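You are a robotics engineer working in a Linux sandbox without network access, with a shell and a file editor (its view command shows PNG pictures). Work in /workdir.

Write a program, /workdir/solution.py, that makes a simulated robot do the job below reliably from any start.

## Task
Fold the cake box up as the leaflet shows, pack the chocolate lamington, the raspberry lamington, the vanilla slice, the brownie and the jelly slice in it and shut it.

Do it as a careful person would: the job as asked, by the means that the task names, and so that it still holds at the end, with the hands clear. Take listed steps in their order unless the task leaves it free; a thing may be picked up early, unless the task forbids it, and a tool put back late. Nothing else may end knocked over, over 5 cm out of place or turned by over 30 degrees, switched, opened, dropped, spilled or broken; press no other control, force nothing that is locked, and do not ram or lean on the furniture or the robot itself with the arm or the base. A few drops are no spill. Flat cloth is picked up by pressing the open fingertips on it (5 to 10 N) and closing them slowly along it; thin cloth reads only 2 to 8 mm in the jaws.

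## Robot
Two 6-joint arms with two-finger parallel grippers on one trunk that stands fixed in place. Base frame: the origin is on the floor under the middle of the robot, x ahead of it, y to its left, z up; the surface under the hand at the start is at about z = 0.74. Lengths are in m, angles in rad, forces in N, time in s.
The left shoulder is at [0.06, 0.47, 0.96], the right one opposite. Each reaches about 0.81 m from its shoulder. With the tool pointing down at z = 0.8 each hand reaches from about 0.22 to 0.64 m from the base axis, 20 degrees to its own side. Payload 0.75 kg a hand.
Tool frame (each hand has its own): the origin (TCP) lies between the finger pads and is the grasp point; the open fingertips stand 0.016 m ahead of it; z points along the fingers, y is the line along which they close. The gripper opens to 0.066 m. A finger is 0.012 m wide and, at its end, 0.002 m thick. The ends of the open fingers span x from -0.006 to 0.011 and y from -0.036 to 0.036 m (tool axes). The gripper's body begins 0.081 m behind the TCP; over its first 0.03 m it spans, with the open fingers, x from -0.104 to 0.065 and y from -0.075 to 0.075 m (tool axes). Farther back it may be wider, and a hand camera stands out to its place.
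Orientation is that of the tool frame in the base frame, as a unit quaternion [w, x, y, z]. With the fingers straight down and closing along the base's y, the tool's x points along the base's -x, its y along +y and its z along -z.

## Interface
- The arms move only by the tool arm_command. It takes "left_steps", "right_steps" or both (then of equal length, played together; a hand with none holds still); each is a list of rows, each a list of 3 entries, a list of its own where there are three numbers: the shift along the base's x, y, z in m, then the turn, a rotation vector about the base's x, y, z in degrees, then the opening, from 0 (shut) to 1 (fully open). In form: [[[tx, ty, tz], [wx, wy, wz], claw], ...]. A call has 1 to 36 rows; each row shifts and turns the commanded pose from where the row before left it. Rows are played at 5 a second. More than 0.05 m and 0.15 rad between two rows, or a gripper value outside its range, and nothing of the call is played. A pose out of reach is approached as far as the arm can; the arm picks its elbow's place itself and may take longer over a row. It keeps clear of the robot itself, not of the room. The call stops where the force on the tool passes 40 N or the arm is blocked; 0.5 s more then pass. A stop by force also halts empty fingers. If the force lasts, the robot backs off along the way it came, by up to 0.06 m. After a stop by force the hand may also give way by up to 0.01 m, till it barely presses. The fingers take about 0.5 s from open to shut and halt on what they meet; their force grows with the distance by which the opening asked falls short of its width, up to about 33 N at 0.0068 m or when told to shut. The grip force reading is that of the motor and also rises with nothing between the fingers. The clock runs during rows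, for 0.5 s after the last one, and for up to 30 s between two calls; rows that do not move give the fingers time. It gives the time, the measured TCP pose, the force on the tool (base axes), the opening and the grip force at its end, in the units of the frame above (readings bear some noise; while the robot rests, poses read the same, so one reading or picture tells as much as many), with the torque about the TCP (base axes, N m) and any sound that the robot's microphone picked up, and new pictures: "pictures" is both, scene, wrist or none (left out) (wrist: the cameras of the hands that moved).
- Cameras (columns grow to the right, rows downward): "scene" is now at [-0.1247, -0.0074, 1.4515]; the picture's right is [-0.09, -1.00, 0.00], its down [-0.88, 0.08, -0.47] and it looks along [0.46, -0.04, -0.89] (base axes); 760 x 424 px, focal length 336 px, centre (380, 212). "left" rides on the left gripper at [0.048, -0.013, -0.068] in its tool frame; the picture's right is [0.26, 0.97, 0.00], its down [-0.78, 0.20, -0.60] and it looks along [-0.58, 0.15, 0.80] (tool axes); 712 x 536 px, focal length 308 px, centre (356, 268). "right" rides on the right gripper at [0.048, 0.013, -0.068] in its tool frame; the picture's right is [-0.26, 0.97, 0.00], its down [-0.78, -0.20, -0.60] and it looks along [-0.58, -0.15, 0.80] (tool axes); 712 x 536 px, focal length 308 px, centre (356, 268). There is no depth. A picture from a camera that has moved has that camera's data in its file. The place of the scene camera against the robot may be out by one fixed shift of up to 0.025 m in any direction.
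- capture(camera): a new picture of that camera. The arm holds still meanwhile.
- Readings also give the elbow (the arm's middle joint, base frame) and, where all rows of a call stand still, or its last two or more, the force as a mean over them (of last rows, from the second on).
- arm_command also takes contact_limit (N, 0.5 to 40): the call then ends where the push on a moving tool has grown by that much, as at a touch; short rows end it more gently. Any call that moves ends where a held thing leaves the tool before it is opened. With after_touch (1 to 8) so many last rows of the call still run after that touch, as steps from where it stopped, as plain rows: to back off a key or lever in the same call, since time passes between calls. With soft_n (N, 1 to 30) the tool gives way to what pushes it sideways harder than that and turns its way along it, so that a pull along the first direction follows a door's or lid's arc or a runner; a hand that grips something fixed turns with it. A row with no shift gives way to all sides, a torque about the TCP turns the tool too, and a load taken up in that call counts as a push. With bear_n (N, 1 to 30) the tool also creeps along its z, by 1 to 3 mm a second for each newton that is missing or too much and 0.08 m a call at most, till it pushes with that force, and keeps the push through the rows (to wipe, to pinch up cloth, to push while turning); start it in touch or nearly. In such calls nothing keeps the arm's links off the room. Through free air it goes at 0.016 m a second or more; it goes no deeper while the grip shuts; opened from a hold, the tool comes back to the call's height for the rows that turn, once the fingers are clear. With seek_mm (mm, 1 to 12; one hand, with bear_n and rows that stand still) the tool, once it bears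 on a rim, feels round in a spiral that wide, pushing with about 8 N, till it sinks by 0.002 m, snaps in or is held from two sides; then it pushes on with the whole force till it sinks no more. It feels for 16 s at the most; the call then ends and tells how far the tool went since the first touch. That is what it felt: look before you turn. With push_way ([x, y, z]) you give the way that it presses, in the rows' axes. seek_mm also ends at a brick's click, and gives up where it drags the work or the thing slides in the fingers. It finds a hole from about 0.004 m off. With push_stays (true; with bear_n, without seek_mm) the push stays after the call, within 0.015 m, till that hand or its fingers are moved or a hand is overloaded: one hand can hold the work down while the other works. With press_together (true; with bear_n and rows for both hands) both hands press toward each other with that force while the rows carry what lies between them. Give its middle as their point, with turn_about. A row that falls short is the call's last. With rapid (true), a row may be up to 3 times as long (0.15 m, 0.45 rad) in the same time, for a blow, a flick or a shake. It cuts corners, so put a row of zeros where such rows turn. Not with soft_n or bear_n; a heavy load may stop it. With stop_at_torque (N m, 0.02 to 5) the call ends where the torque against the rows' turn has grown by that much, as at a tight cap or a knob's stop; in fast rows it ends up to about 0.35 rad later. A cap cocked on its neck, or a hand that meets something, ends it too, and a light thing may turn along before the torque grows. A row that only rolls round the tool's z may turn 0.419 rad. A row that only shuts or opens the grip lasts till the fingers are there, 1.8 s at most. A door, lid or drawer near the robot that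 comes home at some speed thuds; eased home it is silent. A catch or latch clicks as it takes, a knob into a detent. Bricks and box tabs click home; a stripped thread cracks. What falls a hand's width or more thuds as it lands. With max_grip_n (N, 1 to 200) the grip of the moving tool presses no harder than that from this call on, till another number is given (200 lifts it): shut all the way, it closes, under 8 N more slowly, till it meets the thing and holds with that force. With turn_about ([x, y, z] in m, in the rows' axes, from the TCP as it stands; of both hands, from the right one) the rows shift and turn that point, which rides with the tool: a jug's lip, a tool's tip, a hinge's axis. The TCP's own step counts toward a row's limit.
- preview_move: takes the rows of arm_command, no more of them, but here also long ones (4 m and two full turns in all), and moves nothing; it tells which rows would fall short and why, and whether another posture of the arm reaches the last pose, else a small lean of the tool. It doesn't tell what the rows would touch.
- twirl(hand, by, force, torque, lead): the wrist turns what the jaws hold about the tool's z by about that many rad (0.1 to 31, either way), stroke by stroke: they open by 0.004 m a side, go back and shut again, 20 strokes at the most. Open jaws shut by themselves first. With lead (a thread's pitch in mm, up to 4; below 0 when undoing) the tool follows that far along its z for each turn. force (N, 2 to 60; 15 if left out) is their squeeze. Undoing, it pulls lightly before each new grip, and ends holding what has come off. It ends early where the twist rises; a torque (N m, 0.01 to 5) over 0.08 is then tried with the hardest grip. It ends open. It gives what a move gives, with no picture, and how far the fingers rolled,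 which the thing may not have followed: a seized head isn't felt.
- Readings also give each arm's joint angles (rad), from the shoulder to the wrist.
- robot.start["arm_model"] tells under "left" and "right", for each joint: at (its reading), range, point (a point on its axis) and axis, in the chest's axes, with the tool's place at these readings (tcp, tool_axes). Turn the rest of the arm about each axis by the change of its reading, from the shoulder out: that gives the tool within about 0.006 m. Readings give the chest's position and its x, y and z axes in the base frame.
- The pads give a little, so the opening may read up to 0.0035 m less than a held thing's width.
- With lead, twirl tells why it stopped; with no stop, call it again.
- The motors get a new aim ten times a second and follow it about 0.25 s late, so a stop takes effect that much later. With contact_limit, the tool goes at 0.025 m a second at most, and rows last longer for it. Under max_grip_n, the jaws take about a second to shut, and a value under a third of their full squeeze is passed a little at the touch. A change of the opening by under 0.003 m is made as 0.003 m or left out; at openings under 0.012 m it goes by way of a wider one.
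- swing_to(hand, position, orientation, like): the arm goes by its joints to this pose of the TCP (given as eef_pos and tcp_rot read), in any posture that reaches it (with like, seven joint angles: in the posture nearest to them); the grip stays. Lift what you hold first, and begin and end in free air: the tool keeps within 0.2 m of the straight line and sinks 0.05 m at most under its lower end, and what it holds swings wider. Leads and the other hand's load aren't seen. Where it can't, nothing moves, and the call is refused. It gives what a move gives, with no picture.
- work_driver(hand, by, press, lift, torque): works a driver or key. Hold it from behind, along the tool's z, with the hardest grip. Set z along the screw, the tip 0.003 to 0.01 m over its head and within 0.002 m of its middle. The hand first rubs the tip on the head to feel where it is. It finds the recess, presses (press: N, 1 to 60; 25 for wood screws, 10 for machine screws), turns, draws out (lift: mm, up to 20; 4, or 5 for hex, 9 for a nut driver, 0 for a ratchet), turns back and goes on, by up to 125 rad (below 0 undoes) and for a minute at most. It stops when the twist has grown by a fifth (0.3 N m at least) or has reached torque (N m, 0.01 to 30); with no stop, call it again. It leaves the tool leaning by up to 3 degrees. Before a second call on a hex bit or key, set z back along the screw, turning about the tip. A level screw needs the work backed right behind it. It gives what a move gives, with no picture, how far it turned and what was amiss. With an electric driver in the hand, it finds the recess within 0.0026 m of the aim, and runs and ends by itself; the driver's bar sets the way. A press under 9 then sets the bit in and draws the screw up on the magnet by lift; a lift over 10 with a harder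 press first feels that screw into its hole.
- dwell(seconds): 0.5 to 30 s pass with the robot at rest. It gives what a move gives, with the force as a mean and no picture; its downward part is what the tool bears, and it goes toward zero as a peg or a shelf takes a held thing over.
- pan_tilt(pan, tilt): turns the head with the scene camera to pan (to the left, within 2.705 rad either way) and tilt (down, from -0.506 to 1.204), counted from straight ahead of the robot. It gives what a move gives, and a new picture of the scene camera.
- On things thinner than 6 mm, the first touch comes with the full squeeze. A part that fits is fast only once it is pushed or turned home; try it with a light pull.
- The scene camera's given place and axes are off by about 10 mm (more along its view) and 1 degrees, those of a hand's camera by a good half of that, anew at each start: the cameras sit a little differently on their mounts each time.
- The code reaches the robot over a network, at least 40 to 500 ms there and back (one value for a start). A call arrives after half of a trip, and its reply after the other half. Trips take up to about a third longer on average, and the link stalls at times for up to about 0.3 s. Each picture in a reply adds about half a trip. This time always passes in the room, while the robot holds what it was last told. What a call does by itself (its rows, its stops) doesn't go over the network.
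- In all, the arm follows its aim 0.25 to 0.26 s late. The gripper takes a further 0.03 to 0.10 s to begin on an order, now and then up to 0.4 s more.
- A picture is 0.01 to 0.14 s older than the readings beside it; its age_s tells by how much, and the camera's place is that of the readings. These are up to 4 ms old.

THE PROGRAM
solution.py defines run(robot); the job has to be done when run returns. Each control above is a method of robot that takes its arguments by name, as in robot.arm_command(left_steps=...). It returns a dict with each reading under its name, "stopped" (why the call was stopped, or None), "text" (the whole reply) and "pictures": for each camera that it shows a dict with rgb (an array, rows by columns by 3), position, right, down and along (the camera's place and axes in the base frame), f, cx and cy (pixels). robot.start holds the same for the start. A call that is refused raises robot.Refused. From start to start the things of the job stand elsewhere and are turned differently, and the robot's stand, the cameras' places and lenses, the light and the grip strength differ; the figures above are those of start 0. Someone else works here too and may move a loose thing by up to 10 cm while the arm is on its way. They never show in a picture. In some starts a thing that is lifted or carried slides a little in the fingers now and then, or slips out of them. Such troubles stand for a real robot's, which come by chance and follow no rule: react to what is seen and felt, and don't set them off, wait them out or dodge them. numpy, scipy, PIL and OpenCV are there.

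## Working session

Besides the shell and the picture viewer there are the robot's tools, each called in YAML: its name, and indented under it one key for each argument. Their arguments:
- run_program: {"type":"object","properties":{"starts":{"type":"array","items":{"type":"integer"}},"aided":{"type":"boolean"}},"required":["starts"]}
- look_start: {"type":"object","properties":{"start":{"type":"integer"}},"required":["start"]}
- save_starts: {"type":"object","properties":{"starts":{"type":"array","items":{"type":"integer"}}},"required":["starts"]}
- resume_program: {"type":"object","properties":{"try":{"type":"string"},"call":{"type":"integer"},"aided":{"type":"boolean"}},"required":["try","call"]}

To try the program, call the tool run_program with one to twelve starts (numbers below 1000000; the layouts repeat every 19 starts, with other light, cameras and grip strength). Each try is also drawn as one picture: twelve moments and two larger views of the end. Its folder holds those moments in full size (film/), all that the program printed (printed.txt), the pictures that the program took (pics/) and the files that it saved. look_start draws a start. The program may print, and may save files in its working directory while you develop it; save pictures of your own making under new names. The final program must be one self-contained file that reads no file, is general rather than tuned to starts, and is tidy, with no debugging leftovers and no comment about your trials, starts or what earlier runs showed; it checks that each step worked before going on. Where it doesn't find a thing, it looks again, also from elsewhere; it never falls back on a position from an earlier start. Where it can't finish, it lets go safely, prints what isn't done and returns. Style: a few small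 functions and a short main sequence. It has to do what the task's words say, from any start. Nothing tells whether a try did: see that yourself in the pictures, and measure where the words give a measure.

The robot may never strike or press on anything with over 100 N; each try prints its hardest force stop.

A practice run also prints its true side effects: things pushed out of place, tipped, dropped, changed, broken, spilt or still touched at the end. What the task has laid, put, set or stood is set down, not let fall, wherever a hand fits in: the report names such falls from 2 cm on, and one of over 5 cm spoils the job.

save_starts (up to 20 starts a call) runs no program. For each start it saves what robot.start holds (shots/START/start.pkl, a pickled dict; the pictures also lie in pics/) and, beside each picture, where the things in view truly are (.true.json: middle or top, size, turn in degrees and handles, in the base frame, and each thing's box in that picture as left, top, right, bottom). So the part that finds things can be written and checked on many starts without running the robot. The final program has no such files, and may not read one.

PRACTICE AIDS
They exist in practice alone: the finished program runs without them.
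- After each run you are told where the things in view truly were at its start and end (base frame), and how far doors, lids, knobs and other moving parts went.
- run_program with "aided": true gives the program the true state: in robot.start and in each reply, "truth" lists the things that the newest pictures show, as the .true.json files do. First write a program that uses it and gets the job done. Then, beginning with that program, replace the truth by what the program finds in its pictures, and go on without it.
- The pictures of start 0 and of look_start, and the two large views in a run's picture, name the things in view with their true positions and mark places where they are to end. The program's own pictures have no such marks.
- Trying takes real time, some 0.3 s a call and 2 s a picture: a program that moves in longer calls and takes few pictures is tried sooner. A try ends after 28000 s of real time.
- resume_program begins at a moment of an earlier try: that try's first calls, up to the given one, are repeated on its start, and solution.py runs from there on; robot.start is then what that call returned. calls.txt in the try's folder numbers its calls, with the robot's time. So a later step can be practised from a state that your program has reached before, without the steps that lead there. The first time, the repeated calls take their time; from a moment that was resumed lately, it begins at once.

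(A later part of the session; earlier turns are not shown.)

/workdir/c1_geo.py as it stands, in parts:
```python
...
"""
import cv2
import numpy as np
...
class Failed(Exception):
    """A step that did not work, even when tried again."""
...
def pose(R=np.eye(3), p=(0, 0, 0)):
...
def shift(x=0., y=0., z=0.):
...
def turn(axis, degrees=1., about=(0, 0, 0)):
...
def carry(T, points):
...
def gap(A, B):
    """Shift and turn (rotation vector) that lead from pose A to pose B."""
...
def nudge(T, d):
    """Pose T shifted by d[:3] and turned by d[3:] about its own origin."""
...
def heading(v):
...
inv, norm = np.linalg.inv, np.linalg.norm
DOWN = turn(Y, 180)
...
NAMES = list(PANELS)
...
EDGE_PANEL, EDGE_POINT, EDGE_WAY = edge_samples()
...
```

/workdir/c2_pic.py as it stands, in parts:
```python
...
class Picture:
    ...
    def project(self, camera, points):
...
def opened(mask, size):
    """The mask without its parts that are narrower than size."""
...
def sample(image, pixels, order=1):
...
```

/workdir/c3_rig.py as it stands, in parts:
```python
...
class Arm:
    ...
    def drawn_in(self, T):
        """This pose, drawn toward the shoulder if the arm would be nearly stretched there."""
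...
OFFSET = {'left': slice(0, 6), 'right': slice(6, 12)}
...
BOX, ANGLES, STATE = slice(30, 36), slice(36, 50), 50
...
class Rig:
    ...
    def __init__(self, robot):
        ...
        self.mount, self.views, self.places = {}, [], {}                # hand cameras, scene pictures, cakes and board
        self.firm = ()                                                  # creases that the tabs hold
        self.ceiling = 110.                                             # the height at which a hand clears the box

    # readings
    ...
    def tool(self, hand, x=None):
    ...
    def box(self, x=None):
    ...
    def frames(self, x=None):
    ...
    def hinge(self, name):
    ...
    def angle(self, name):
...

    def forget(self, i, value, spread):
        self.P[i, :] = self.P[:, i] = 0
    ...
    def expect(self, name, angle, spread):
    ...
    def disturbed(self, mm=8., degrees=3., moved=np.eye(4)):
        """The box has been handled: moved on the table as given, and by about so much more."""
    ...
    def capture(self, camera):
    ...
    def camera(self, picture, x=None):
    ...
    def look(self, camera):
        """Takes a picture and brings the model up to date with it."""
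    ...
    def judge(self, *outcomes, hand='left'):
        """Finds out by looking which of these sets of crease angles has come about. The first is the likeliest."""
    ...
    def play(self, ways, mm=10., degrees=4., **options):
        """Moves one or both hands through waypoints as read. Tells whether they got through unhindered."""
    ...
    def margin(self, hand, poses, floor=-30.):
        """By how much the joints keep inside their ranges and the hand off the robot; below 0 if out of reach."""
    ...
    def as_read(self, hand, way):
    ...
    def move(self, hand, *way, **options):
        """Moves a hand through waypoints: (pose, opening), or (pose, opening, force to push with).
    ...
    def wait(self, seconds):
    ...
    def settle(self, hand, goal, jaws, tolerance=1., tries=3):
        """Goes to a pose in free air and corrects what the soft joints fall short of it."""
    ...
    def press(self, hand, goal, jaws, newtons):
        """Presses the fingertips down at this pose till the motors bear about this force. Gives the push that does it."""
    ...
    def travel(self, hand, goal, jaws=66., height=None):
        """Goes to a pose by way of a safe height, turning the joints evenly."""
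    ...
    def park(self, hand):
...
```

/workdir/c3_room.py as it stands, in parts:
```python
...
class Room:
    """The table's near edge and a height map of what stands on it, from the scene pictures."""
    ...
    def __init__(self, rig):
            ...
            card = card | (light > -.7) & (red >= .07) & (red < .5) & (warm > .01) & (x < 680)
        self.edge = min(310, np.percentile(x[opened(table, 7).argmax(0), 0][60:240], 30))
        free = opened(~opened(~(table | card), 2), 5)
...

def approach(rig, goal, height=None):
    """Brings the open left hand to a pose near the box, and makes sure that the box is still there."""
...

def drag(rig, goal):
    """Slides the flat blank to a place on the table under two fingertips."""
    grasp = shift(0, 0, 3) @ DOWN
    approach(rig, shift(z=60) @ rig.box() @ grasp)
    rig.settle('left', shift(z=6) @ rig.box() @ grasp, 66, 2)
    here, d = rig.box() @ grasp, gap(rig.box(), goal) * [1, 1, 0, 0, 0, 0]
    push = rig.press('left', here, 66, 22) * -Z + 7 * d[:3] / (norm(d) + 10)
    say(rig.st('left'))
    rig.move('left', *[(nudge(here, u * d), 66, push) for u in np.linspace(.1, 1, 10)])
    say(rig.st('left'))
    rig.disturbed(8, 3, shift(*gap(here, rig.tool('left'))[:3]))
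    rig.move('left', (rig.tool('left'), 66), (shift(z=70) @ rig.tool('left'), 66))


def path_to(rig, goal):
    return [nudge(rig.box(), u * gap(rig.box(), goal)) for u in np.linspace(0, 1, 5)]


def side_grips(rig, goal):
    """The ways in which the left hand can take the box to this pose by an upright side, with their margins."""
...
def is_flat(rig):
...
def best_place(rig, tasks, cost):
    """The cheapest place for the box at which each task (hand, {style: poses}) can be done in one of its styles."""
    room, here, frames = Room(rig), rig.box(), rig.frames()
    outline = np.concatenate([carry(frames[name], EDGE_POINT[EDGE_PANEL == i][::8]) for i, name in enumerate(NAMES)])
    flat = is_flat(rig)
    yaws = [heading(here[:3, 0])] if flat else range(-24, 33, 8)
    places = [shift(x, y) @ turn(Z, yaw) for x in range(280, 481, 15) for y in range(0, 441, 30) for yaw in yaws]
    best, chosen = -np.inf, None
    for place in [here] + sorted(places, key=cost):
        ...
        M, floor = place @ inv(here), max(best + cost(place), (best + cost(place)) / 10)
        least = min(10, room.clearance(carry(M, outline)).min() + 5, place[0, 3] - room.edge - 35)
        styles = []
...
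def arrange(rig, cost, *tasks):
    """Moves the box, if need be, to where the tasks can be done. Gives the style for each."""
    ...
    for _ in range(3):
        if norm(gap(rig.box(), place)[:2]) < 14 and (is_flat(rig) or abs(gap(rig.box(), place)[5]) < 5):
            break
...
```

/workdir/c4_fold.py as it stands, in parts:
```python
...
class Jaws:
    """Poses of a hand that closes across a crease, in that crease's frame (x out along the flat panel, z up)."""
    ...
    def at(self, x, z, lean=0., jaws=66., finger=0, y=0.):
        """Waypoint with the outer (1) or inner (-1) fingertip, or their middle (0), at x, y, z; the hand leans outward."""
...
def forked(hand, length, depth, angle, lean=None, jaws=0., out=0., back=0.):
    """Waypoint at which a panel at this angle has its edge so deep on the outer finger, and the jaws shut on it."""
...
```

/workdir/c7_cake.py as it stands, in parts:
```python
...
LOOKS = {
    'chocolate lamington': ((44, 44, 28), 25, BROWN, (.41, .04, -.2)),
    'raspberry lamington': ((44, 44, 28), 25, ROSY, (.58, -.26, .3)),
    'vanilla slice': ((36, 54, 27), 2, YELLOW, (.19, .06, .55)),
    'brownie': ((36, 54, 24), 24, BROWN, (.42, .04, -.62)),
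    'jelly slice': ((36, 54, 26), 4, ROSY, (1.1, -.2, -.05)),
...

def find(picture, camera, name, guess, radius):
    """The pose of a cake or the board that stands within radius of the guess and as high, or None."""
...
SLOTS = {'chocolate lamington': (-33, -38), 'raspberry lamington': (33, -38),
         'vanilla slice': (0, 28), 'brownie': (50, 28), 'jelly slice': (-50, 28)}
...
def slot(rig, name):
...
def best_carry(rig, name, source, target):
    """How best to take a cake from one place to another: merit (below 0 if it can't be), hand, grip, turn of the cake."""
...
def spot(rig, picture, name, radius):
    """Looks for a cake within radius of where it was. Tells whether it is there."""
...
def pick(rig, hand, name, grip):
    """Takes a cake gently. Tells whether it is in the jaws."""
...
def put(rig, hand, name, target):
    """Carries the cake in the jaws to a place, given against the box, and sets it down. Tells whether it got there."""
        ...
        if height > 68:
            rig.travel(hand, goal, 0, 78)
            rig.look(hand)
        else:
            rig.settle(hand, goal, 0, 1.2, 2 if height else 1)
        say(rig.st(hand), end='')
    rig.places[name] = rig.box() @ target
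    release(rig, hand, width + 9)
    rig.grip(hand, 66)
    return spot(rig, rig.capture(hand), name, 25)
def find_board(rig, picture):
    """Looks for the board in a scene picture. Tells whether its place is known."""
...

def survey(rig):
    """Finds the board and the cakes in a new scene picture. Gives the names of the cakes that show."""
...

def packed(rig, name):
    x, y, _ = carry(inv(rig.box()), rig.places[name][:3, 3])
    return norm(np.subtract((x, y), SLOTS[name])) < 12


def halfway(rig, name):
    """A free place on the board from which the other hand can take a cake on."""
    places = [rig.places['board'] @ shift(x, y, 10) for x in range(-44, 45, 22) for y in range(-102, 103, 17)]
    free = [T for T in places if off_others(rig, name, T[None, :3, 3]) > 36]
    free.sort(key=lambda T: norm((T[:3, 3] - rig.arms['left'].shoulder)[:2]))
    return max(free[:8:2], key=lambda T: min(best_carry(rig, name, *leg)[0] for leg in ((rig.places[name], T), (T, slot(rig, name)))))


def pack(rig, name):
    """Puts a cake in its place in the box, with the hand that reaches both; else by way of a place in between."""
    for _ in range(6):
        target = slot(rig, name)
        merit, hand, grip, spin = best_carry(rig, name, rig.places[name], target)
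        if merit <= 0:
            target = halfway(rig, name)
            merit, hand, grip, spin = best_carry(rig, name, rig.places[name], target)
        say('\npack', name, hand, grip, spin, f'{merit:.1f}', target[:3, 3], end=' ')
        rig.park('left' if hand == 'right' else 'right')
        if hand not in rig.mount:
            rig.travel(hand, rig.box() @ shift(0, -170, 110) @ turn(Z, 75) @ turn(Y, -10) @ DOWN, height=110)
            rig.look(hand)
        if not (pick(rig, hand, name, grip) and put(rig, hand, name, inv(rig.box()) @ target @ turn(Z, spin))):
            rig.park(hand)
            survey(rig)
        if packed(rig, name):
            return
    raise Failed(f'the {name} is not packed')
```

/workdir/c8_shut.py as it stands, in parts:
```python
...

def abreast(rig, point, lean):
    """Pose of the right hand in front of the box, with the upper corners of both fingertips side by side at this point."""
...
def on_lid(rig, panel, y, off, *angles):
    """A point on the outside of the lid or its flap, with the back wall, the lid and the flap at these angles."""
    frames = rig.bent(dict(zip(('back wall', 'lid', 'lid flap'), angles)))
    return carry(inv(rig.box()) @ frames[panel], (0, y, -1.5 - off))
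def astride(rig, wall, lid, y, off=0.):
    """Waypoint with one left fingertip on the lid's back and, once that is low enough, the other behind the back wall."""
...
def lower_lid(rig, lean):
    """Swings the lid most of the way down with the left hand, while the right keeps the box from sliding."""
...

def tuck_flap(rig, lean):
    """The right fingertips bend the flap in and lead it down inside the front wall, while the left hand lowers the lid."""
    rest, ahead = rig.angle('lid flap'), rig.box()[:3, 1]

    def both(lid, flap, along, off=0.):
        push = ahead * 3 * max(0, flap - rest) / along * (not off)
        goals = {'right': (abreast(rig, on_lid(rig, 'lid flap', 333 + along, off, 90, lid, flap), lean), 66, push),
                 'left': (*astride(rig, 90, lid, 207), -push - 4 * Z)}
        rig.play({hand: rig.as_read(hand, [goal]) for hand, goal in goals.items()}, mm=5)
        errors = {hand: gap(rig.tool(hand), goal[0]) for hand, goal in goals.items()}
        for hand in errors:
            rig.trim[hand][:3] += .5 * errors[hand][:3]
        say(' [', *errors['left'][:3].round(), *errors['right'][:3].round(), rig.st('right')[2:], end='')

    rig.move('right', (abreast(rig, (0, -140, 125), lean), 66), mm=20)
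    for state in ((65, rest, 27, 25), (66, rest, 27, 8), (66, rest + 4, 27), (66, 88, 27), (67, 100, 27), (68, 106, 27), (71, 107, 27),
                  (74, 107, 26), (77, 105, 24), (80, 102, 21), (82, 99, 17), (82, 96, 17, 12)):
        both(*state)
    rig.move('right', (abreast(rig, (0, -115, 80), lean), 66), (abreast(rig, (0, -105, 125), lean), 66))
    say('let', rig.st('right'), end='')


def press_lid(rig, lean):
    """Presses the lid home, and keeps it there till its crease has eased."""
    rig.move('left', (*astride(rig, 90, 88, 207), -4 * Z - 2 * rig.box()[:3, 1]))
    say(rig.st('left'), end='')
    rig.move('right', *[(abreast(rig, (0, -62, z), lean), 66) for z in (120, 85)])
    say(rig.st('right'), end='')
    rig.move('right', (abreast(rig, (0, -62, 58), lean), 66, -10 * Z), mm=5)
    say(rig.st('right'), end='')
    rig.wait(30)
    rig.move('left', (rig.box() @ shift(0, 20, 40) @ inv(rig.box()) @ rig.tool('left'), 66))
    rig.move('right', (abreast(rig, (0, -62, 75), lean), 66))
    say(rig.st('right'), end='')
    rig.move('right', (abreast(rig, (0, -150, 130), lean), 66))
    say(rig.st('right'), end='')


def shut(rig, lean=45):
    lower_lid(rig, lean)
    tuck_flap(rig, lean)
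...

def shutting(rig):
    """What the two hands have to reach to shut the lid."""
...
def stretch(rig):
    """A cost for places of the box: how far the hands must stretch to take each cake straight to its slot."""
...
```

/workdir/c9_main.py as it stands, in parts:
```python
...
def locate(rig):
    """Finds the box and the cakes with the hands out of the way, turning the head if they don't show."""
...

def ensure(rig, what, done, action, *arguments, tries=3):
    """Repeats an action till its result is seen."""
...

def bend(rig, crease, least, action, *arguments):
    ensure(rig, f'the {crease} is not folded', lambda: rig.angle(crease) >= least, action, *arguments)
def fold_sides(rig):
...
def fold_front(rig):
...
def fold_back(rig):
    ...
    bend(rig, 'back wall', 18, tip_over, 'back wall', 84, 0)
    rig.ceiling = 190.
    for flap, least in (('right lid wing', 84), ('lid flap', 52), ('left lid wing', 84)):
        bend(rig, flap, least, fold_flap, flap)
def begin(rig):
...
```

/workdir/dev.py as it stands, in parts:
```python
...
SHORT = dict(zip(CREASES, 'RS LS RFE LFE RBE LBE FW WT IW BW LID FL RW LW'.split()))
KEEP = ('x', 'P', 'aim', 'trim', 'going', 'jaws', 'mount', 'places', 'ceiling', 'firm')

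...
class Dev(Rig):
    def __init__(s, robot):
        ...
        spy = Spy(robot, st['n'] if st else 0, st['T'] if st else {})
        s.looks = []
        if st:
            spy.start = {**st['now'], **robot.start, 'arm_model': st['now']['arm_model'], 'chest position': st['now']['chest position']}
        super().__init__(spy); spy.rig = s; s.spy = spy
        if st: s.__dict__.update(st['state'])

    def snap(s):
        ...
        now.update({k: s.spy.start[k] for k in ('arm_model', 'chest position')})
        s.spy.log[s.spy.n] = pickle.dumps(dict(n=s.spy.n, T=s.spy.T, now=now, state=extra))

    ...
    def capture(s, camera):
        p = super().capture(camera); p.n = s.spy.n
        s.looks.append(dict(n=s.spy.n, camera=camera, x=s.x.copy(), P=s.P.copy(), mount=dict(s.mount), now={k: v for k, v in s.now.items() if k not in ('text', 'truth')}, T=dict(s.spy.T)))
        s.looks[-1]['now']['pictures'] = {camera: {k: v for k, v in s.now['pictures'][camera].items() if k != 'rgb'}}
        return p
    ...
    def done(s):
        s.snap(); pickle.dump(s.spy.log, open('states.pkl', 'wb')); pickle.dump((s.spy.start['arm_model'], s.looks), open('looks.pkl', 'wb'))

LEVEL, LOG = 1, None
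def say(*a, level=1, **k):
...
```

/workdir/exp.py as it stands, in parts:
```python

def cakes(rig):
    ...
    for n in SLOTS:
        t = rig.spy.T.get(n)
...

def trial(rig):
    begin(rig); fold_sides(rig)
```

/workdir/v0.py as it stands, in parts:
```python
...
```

View /workdir/a.png

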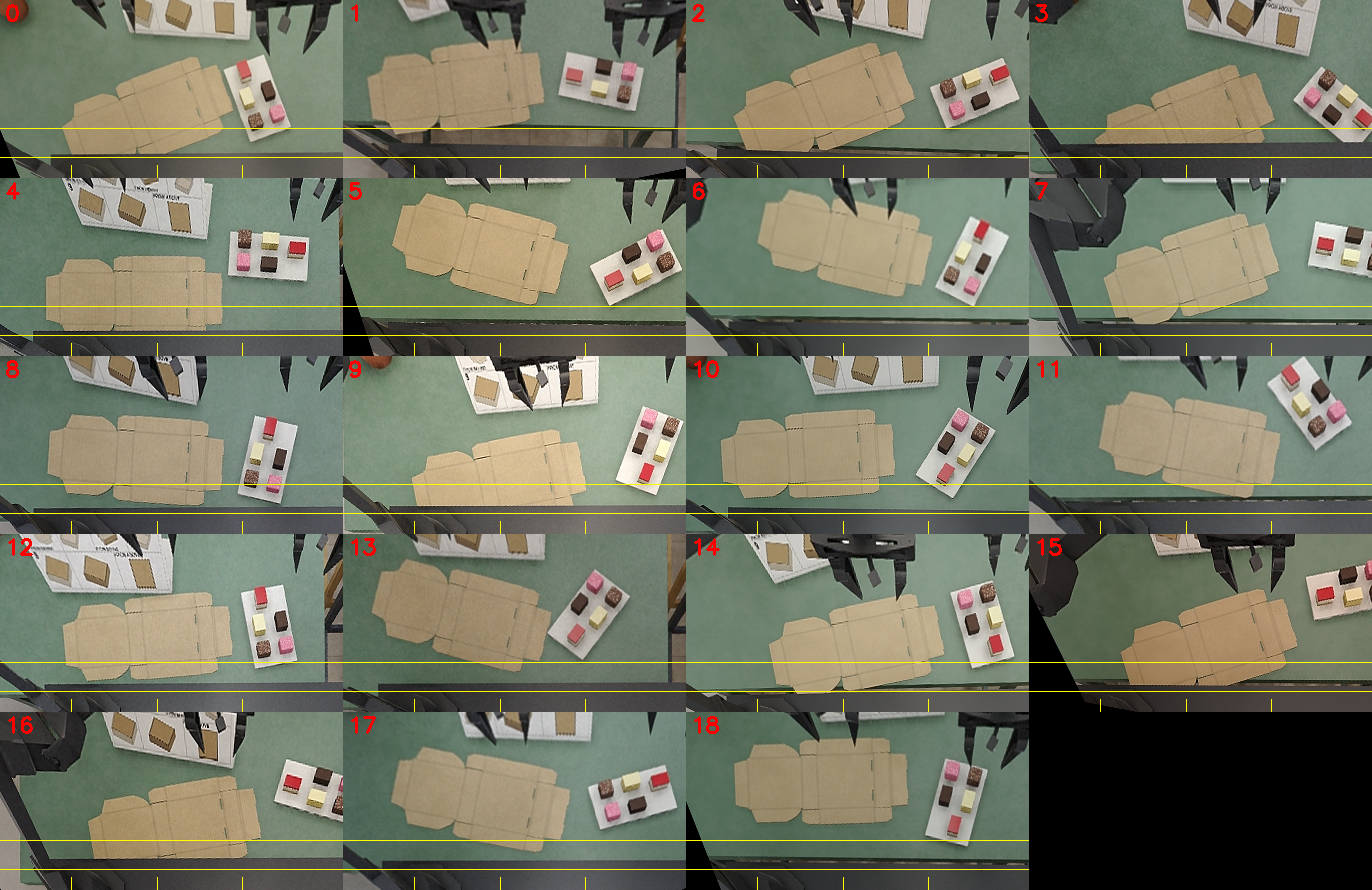

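```bash
cd /workdir; cat > p4.py <<'E'
exec(open('p0.py').read())
for n in range(19):
    rig=layout(n,None,{}); pic=rig.views[0]; C=Room.CELLS; x=C[...,0]
    uv=pic.project(rig.camera(pic),C)[0]; red,warm,light=(sample(pic.colour[...,i],uv) for i in range(3))
    out=[]
    for thr in(-.55,-.8,-1.1):
        t=opened((light>thr)&(red<.07),7); e=x[t.argmax(0),0]
        out.append([int(np.percentile(e[a:b],30)) for a,b in((60,240),(60,110),(150,240))])
    print(n,out)
rig=layout(1,None,{}); room=Room(rig)
for place in ((355,330,8),(385,330,8),(385,390,8),(385,440,8),(385,390,20),(385,390,-8),(400,390,8)):
    rig.x[BOX][[0,1,5]]=place; side='right side'; hand=Jaws(rig,lambda:rig.hinge(side)); print(place,end=' ')
    for ear in('right front ear','right back ear'):
        across,y=Jaws(rig,lambda:rig.hinge(ear)),127*np.sign((inv(hand.F)@rig.hinge(ear))[1,3])
        W=[w[0] for w in (across.at(28,0,6),across.at(20,18,-32),hand.at(27,3,y=y),hand.at(16,27,-54,y=y))]
        print([int(rig.margin('left',[T])) for T in W],int(room.margin(np.array(W))),end=' | ')
    W=[forked(hand,53,24,a)[0] for a in(26,75,110,144)]; print([int(rig.margin('left',[T])) for T in W],int(room.margin(np.array(W))))
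E
python3 p4.py
```

```text
0 [[230, 230, 420], [230, 230, 420], [230, 230, 420]]
1 [[290, 285, 550], [290, 285, 550], [290, 280, 550]]
2 [[245, 240, 475], [245, 235, 475], [240, 230, 475]]
3 [[230, 230, 333], [230, 230, 333], [230, 230, 333]]
4 [[220, 220, 468], [220, 220, 468], [220, 220, 468]]
5 [[235, 235, 240], [235, 235, 235], [230, 225, 230]]
6 [[245, 240, 245], [240, 240, 245], [235, 235, 240]]
7 [[240, 240, 417], [240, 240, 417], [230, 230, 417]]
8 [[220, 220, 220], [220, 220, 215], [218, 220, 215]]
9 [[225, 225, 393], [225, 225, 393], [225, 225, 393]]
10 [[190, 215, 160], [190, 215, 160], [190, 215, 160]]
11 [[158, 225, 135], [158, 225, 135], [158, 215, 135]]
12 [[185, 230, 155], [185, 230, 155], [185, 230, 155]]
13 [[200, 220, 190], [200, 220, 190], [200, 220, 190]]
14 [[235, 235, 220], [235, 235, 215], [230, 228, 215]]
15 [[245, 240, 245], [240, 240, 238], [240, 235, 238]]
16 [[225, 225, 220], [225, 225, 220], [225, 225, 220]]
17 [[175, 220, 150], [175, 220, 150], [175, 220, 150]]
18 [[240, 240, 245], [240, 240, 245], [235, 235, 240]]
(355, 330, 8) [22, 24, 25, 28] 15 | [24, 32, 25, -65] 153 | [29, 34, 3, -68] 113
(385, 330, 8) [18, 28, 20, 26] 21 | [28, 28, 29, -60] 144 | [24, 30, 5, -65] 119
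(385, 390, 8) [23, 30, 25, 24] 80 | [30, 30, 29, -60] 129 | [26, 32, 0, -69] 149
(385, 440, 8) [26, 30, 28, -54] 129 | [32, 30, 30, -58] 120 | [26, 32, -3, -71] 134
(385, 390, 20) [21, 25, 23, 27] 101 | [25, 31, 25, -64] 148 | [27, 33, 4, -67] 144
(385, 390, -8) [26, 29, 28, -53] 65 | [29, 29, 31, -55] 113 | [25, 31, -3, -70] 162
(400, 390, 8) [20, 28, 22, 23] 83 | [32, 28, 31, -58] 118 | [23, 29, 1, -66] 139
```

```bash
cd /workdir; mkdir -p old/ctx12a; cp c[0-9]_*.py dev.py exp.py old/ctx12a/; python3 - <<'E'
import re
def sub(f,a,b,n=1):
    s=open(f).read(); assert s.count(a)>=1,(f,a); open(f,'w').write(s.replace(a,b) if n==0 else s.replace(a,b,n))
def cut(f,a,b,new):
    s=open(f).read(); i=s.index(a); j=s.index(b,i) if b else len(s); open(f,'w').write(s[:i]+new+s[j:])
open('ed.py','w').write('''
def sub(f,a,b,n=1):
    s=open(f).read(); assert s.count(a)>=1,(f,a); open(f,'w').write(s.replace(a,b) if n==0 else s.replace(a,b,n))
def cut(f,a,b,new):
    s=open(f).read(); i=s.index(a); j=s.index(b,i) if b else len(s); open(f,'w').write(s[:i]+new+s[j:])
''')
# ceiling from the model
sub('c3_rig.py',"        self.ceiling = 110.                                             # the height at which a hand clears the box\n","")
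sub('c3_rig.py','''    def forget(self''','''    def outline(self):
        """Points along all edges of the box."""
        return np.concatenate([carry(T, EDGE_POINT[EDGE_PANEL == i][::8]) for i, T in enumerate(self.frames().values())])

    @property
    def ceiling(self):
        """The height at which a hand clears the box."""
        return max(110., self.outline()[:, 2].max() + 42)

    def forget(self''')
sub('dev.py',"'ceiling', ","")
sub('dev.py',"if st: s.__dict__.update(st['state'])","if st: s.__dict__.update(st['state']); s.__dict__.pop('ceiling', 0)")
sub('c9_main.py',"    rig.ceiling = 190.\n","")
cut('c3_room.py','def drag','def path_to','''def drag(rig, goal):
    """Slides the flat blank to a pose on the table under two fingertips, which go abreast so that both bear on it."""
    way = (heading(gap(rig.box(), goal)) + 90) % 180 - 90
    grasp = turn(Z, np.clip(way, -60, 60) - heading(rig.box()[:3, 0])) @ shift(z=3) @ DOWN
    approach(rig, shift(z=60) @ rig.box() @ grasp)
    rig.settle('left', shift(z=6) @ rig.box() @ grasp, 66, 2)
    here, d = rig.box() @ grasp, gap(rig.box(), goal) * LEVEL
    push = rig.press('left', here, 66, 19) * -Z
    before, extra = rig.tool('left'), np.zeros(6)
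    say(rig.st('left'), end='')
    for shares in (np.linspace(.1, 1, 10), [1], [1]):
        rig.move('left', *[(nudge(here, u * d + extra), 66, push) for u in shares])
        extra += np.clip(d - gap(before, rig.tool('left')) * LEVEL, -25, 25)
        say(rig.st('left'), end='')
    rig.disturbed(8, 3, nudge(before, gap(before, rig.tool('left')) * LEVEL) @ inv(before))
    rig.move('left', (rig.tool('left'), 66, push / 2), (rig.tool('left'), 66), (shift(z=70) @ rig.tool('left'), 66))


''')
sub('c3_room.py','def approach','''LEVEL = np.array([1, 1, 0, 0, 0, 1])        # the part of a motion that stays on the table
MASS_CENTRE = (0, 77, 0)


def approach''')
sub('c3_room.py','LEVEL','PLANAR',0)
sub('c3_room.py','''    room, here, frames = Room(rig), rig.box(), rig.frames()
    outline = np.concatenate([carry(frames[name], EDGE_POINT[EDGE_PANEL == i][::8]) for i, name in enumerate(NAMES)])
    flat = is_flat(rig)
    yaws = [heading(here[:3, 0])] if flat else range(-24, 33, 8)
    places = [shift(x, y) @ turn(Z, yaw) for x in range(280, 481, 15) for y in range(0, 441, 30) for yaw in yaws]
''','''    room, here, outline, flat = Room(rig), rig.box(), rig.outline(), is_flat(rig)
    places = [shift(x, y) @ turn(Z, yaw) for x in range(280, 481, 15) for y in range(0, 441, 30) for yaw in range(-24, 33, 8)]
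''')
sub('c3_room.py',"place[0, 3] - room.edge - 35)","carry(place, MASS_CENTRE)[0] - room.edge - 75)")
sub('c3_room.py',"min(310, np.percentile","min(320, np.percentile")
sub('c3_room.py',"< 14 and (is_flat(rig) or abs(gap(rig.box(), place)[5]) < 5):","< 14 and abs(gap(rig.box(), place)[5]) < 5:")
# cakes
cut('c7_cake.py','def find(','SLOTS =','''def block(name):
    """The corners of a thing's coloured part."""
    size, depth = LOOKS[name][:2]
    return np.array([(x * size[0], y * size[1], size[2] - z) for x in (-.5, .5) for y in (-.5, .5) for z in (0, depth)])


def sightings(picture, camera, name, guess, radius):
    """The patches that could be a cake or the board, standing within radius of the guess and as high: mismatch, outline, place."""
    (colours, usual), corners, found = LOOKS[name][2:], block(name), []
    for outline, free, colour in picture.patches(*colours):
        x, y, _ = picture.on_plane(camera, outline, guess[2, 3] + corners[:, 2].mean()).mean(0)
        place, off = pose(guess[:3, :3], (x, y, guess[2, 3])), norm([x, y] - guess[:2, 3])
        share = cv2.contourArea(outline) / cv2.contourArea(picture.hull(camera, carry(place, corners)))
        if off < radius and .35 < share < 1.5:
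            found.append((norm((colour - usual) * [.5, 1, 1]) + .5 * abs(share - .85) + .1 * off / radius, free, place))
    return sorted(found, key=lambda sighting: sighting[0])


def find(picture, camera, name, guess, radius):
    """The pose of the best of those sightings, or None."""
    for _, free, place in sightings(picture, camera, name, guess, radius):
        return picture.fit_block(camera, free, block(name), place)


''')
cut('c7_cake.py','def survey','def halfway','''def packed(rig, name):
    return name in rig.places and norm(gap(slot(rig, name), rig.places[name])[:2]) < 12


def tell_apart(rig, picture, names):
    """Looks for these cakes all over a picture, each in a patch of its own. Gives the names of those that don't show."""
    guess, known = rig.places['board'] @ shift(z=10), [rig.places[name] for name in SLOTS if name not in names]
    options = [sightings(picture, rig.camera(picture), name, guess, 600)[:3] + [(.7, None, None)] for name in names]

    def mismatch(choice):
        places = known + [place for *_, place in choice if place is not None]
        clashes = sum(norm(gap(a, b)[:2]) < 25 for a, b in combinations(places, 2))
        return 10 * clashes + sum(sighting[0] ** 2 for sighting in choice)

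    places = {name: sighting[2] for name, sighting in zip(names, min(product(*options), key=mismatch)) if sighting[2] is not None}
    rig.places.update(places)
    return [name for name in names if name not in places or not spot(rig, picture, name, 20)]


def over(rig, place):
    """A hand, and a pose for it from which its camera has this place in view."""
    hand = min(OFFSET, key=lambda hand: norm(place[:3, 3] - rig.arms[hand].shoulder))
    way = heading(place[:3, 3] - rig.arms[hand].shoulder)
    return hand, rig.arms[hand].drawn_in(shift(*place[:2, 3], 200) @ turn(Z, way) @ shift(-90) @ DOWN)


def survey(rig):
    """Finds the board and the cakes that are not packed: from the head, else from above the board or the box."""
    rig.park('left')
    rig.park('right')
    picture = rig.look('scene')
    find_board(rig, picture)
    rig.views = rig.views[:1] + [picture]
    missing = tell_apart(rig, picture, [name for name in SLOTS if not packed(rig, name)])
    for place in (rig.places['board'], rig.box()):
        if missing:
            hand, view = over(rig, place)
            rig.travel(hand, view)
            missing = tell_apart(rig, rig.capture(hand), missing)
            rig.park(hand)
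    if missing:
        raise Failed(f'the {missing[0]} is not to be seen')


''')
sub('c1_geo.py','import cv2','from itertools import combinations, product\n\nimport cv2')
sub('c7_cake.py','''            rig.travel(hand, goal, 0, 78)
            rig.look(hand)
''','''            rig.travel(hand, goal, 0, 78)
            try:
                rig.look('scene')
                rig.look(hand)
            except Astray:
                target = inv(rig.box()) @ rig.places[name]
                rig.travel(hand, shift(z=height) @ rig.places[name] @ grip, 0, 78)
''')
cut('c7_cake.py','def pack(',None,'''def pack(rig, name):
    """Takes a cake to its place in the box with the hand that reaches both; else to a place in between."""
    target = slot(rig, name)
    merit, hand, grip, spin = best_carry(rig, name, rig.places[name], target)
    if merit <= 0:
        target = halfway(rig, name)
        merit, hand, grip, spin = best_carry(rig, name, rig.places[name], target)
    say('pack', name, hand, grip, spin, f'{merit:.1f}', target[:3, 3], end=' ')
    rig.park('left' if hand == 'right' else 'right')
    if hand not in rig.mount:
        rig.travel(hand, rig.box() @ shift(0, -170, 110) @ turn(Z, 75) @ turn(Y, -10) @ DOWN, height=110)
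        rig.look(hand)
    if not (pick(rig, hand, name, grip) and put(rig, hand, name, inv(rig.box()) @ target @ turn(Z, spin))):
        rig.places[name] = rig.places['board'] @ shift(z=10)
        survey(rig)
''')
# shutting
cut('c8_shut.py','def tuck_flap','def shutting','''def tuck_flap(rig, lean):
    """The right fingertips bend the flap in and lead it down inside the front wall, while the left hand lowers the lid."""
    rig.move('right', (abreast(rig, (0, -150, 115), lean), 66), mm=20)
    rig.expect('back wall', 89, 2)
    rig.expect('lid', 64, 5)
    rig.disturbed(5, 1.5)
    rig.look('scene')
    rig.look('right')
    rest, ahead = rig.angle('lid flap'), rig.box()[:3, 1]
    lag = np.clip(90 + 64 - rig.angle('back wall') - rig.angle('lid'), -6, 6)

    def both(lid, flap, along, off=0.):
        push = ahead * 2.2 * max(0, flap - rest) / along * (not off)
        goals = {'right': (abreast(rig, on_lid(rig, 'lid flap', 333 + along, off, 90, lid, flap), lean), 66, push),
                 'left': (*astride(rig, 90, lid + lag, 207), -push - 4 * Z)}
        rig.play({hand: rig.as_read(hand, [goal]) for hand, goal in goals.items()}, mm=5)
        errors = {hand: gap(rig.tool(hand), goal[0]) for hand, goal in goals.items()}
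        for hand in errors:
            rig.trim[hand][:3] += .5 * errors[hand][:3]
        say(' [', *errors['left'][:3].round(), *errors['right'][:3].round(), rig.st('right')[2:], end='')

    for state in ((65, rest, 27, 25), (66, rest, 27, 8), (66, rest + 4, 27), (66, 88, 27), (67, 100, 27), (68, 106, 27), (71, 107, 27),
                  (74, 107, 26), (77, 105, 24), (80, 102, 21), (82, 99, 17), (82, 96, 17, 12)):
        both(*state)
    rig.move('right', (abreast(rig, (0, -115, 80), lean), 66), (abreast(rig, (0, -170, 125), lean), 66))
    say('let', rig.st('right'), end='')
    rig.move('left', (*astride(rig, 90, 88 + lag, 207), -4 * Z - 2 * ahead))
    say(rig.st('left'), end='')
    rig.wait(30)
    rig.move('left', *[(nudge(rig.tool('left'), np.r_[back * ahead + up * Z, 0, 0, 0]), 66) for back, up in ((20, 40), (110, 110))])
    say(rig.st('left'), end='')


def press_lid(rig, lean):
    """Presses a lid whose flap is in home, and keeps it there till its crease has eased."""
    rig.park('left')
    rig.travel('right', abreast(rig, (0, -62, 110), lean))
    rig.settle('right', abreast(rig, (0, -62, 100), lean), 66, 2)
    rig.move('right', (abreast(rig, (0, -62, 59), lean), 66, -5 * Z), mm=5)
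    say(rig.st('right'), end='')
    rig.wait(30)
    rig.move('right', *[(abreast(rig, point, lean), 66) for point in ((0, -62, 75), (0, -170, 125))])
    say(rig.st('right'), end='')


LID = ('back wall', 'lid', 'lid flap')


def opening(rig):
    return 180 - rig.angle('back wall') - rig.angle('lid')


def shut(rig, lean):
    if opening(rig) > 14:
        lower_lid(rig, lean)
        tuck_flap(rig, lean)
    else:
        press_lid(rig, lean)
    outcomes = (89, 89, 85), (89, 81, 80), (88, 68, 68), (70, 55, 68), (50, 40, 68)
    rig.judge(*[dict(zip(LID, angles)) for angles in outcomes], hand='right')


''')
sub('c8_shut.py',"dict(zip(('back wall', 'lid', 'lid flap'), angles))","dict(zip(LID, angles))")
sub('c8_shut.py',"LID = ('back wall', 'lid', 'lid flap')\n\n\n","")
sub('c8_shut.py',"def abreast","LID = ('back wall', 'lid', 'lid flap')\n\n\ndef abreast")
cut('c9_main.py','def ensure','def bend','''def ensure(rig, what, done, action, *arguments, tries=4):
    """Repeats an action till its result is seen."""
    astray = False
    for left in range(tries, -1, -1):
        try:
            if astray:
                locate(rig)
            astray = False
            if done():
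                return
            if left:
                say('\\nSTEP', action.__name__, arguments, rig.spy.n)
                action(rig, *arguments)
        except Astray:
            say('ASTRAY')
            astray = True
    raise Failed(what)


''')
open('c9_main.py','a').write('''

def make_ready(rig):
    survey(rig)
    rig.lean = arrange(rig, stretch(rig), *shutting(rig))[1]


def fill(rig):
    ensure(rig, 'the cakes are not to be seen', lambda: rig.lean, make_ready)
    for name in SLOTS:
        ensure(rig, f'the {name} is not packed', lambda: packed(rig, name), pack, name, tries=6)


def close(rig):
    ensure(rig, 'the lid is not shut', lambda: opening(rig) < 4, shut, rig.lean)
    rig.park('right')
    rig.park('left')
''')
sub('c3_rig.py',"        self.firm = () ","        self.lean = None                                                # of the right hand as it shuts the lid\n        self.firm = () ")
sub('dev.py',"'firm')","'firm', 'lean')")
sub('dev.py',"s.looks = []\n","s.looks = []; s.seen = {}\n")
sub('dev.py',"        if st: s.__dict__.update(st['state']); s.__dict__.pop('ceiling', 0)","""        if st:
            s.__dict__.update(st['state']); s.__dict__.pop('ceiling', 0)
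            if st.get('dir'):
                import json, zlib
                s.views = []
                for data in st['views']:
                    p = Picture({**data, 'rgb': cv2.imdecode(data['rgb'], 1)}); p.name = 'scene'; s.views.append(p)""")
sub('dev.py',"p = super().capture(camera); p.n = s.spy.n\n","""p = super().capture(camera); p.n = s.spy.n
        if camera == 'scene': s.seen[p.n] = p.data = {**s.now['pictures'][camera], 'rgb': cv2.imencode('.jpg', s.now['pictures'][camera]['rgb'], [1, 95])[1]}
""")
sub('dev.py',"now=now, state=extra))","now=now, state=extra, vn=[getattr(p, 'n', None) for p in s.views]))")
sub('dev.py',"s.snap(); pickle.dump(s.spy.log","s.snap(); pickle.dump({n: s.seen[n] for n in {k for b in s.spy.log.values() for k in pickle.loads(b)['vn']} if n in s.seen}, open('views.pkl', 'wb')); pickle.dump(s.spy.log")
sub('dev.py',"""            if st.get('dir'):
                import json, zlib
                s.views = []
                for data in st['views']:
                    p = Picture({**data, 'rgb': cv2.imdecode(data['rgb'], 1)}); p.name = 'scene'; s.views.append(p)""","""            for n, data in st.get('views', {}).items():
                p = Picture({**data, 'rgb': cv2.imdecode(data['rgb'], 1)}); p.name = 'scene'; p.n = n; s.views.append(p); s.seen[n] = data""")
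open('mk.py','w').write('''# usage: mk.py [run start call]   builds solution.py for experiments (optionally with the state of an earlier try)
import sys,glob,pickle,base64,os
st=''
if len(sys.argv)>3:
    d=f'runs/{int(sys.argv[1]):03d}_start{sys.argv[2]}'; S=pickle.loads(pickle.load(open(d+'/states.pkl','rb'))[int(sys.argv[3])])
    if os.path.exists(d+'/views.pkl'): V=pickle.load(open(d+'/views.pkl','rb')); S['views']={n:V[n] for n in S['vn']}
    st=base64.b64encode(pickle.dumps(S)).decode(); print(d)
s=''.join(open(f).read() for f in sorted(glob.glob('c[0-9]_*.py')))
open('solution.py','w').write(s+f'\\nRESUME={st!r}\\n'+open('dev.py').read()+open('exp.py').read())
import solution
''')
cut('exp.py','def trial',None,'''def trial(rig):
    if not RESUME: begin(rig)
    if not rig.firm: fold_sides(rig); fold_front(rig)
    if not rig.lean: fold_back(rig)
    fill(rig); cakes(rig); close(rig); print('DONE')
''')
E
grep -n "ceiling" c*.py sim.py p0.py | grep -v c3_rig; python3 mk.py; cat v0.py | head; python3 p3.py 1 5 13 0 3
```

```text
c3_room.py:52:    rig.travel('left', shift(*carry(rig.box(), (-30, 0, rig.ceiling + 60))) @ turn(Y, 15) @ DOWN)
import glob,pickle,json,sys
exec(''.join(open(f).read() for f in sorted(glob.glob('/workdir/c[0-9]_*.py'))))
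np.set_printoptions(precision=2, suppress=True, linewidth=200)
def shot(n,cam):
    S=pickle.load(open(f'shots/{n}/start.pkl','rb')); T=json.load(open(f'shots/{n}/pics/000_{cam}.true.json')); T=T if isinstance(T,list) else T.get('things',T)
    p=Picture(S['pictures'][cam]); p.name=cam
    return S,p,{t['name']:t for t in T}
1: [-4. -4. -1.] 0.83 415,360,24 [front,0]10 = [front,0]3 |385,360,0 [1]10 = [1]10 |415,360,0 [0]10 = [0]10 |= [-1]10 = [1]10 = [0]10 |385,330,8 [(-1,-20)]9 = [(1,0)]9 415,330,-8 [(1,20)]10 2s
5: [-16.  11.  -2.] 0.98 355,270,8 [front,0]10 430,300,8 [front,0]6 |385,360,0 [1]10 = [1]10 |= [0]10 = [0]10 |= [-1]10 = [1]10 = [0]10 |385,330,8 [(-1,-20)]10 = [(1,0)]10 415,330,-8 [(1,20)]10 3s
13: [-21.  -3.   1.] 0.99 370,360,32 [front,0]10 460,330,16 [front,0]6 |400,390,0 [1]10 = [1]10 |= [0]10 = [0]10 |= [-1]10 = [1]10 = [0]10 |385,330,8 [(-1,-20)]10 = [(1,0)]10 415,330,-8 [(1,20)]10 4s
0: [-1. -4.  0.] 0.98 355,300,16 [front,0]10 415,300,8 [front,0]5 |385,360,0 [1]10 = [1]10 |= [0]10 = [0]10 |= [-1]10 = [1]10 = [0]10 |385,330,8 [(-1,-20)]10 = [(1,0)]10 415,330,-8 [(1,20)]10 2s
3: [-11.  -7.   0.] 0.98 355,270,8 [front,0]9 430,300,8 [front,0]6 |385,360,0 [1]10 = [1]10 |= [0]10 = [0]10 |= [-1]10 = [1]10 = [0]10 |385,330,8 [(-1,-20)]10 = [(1,0)]10 415,330,-8 [(1,20)]10 3s
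```

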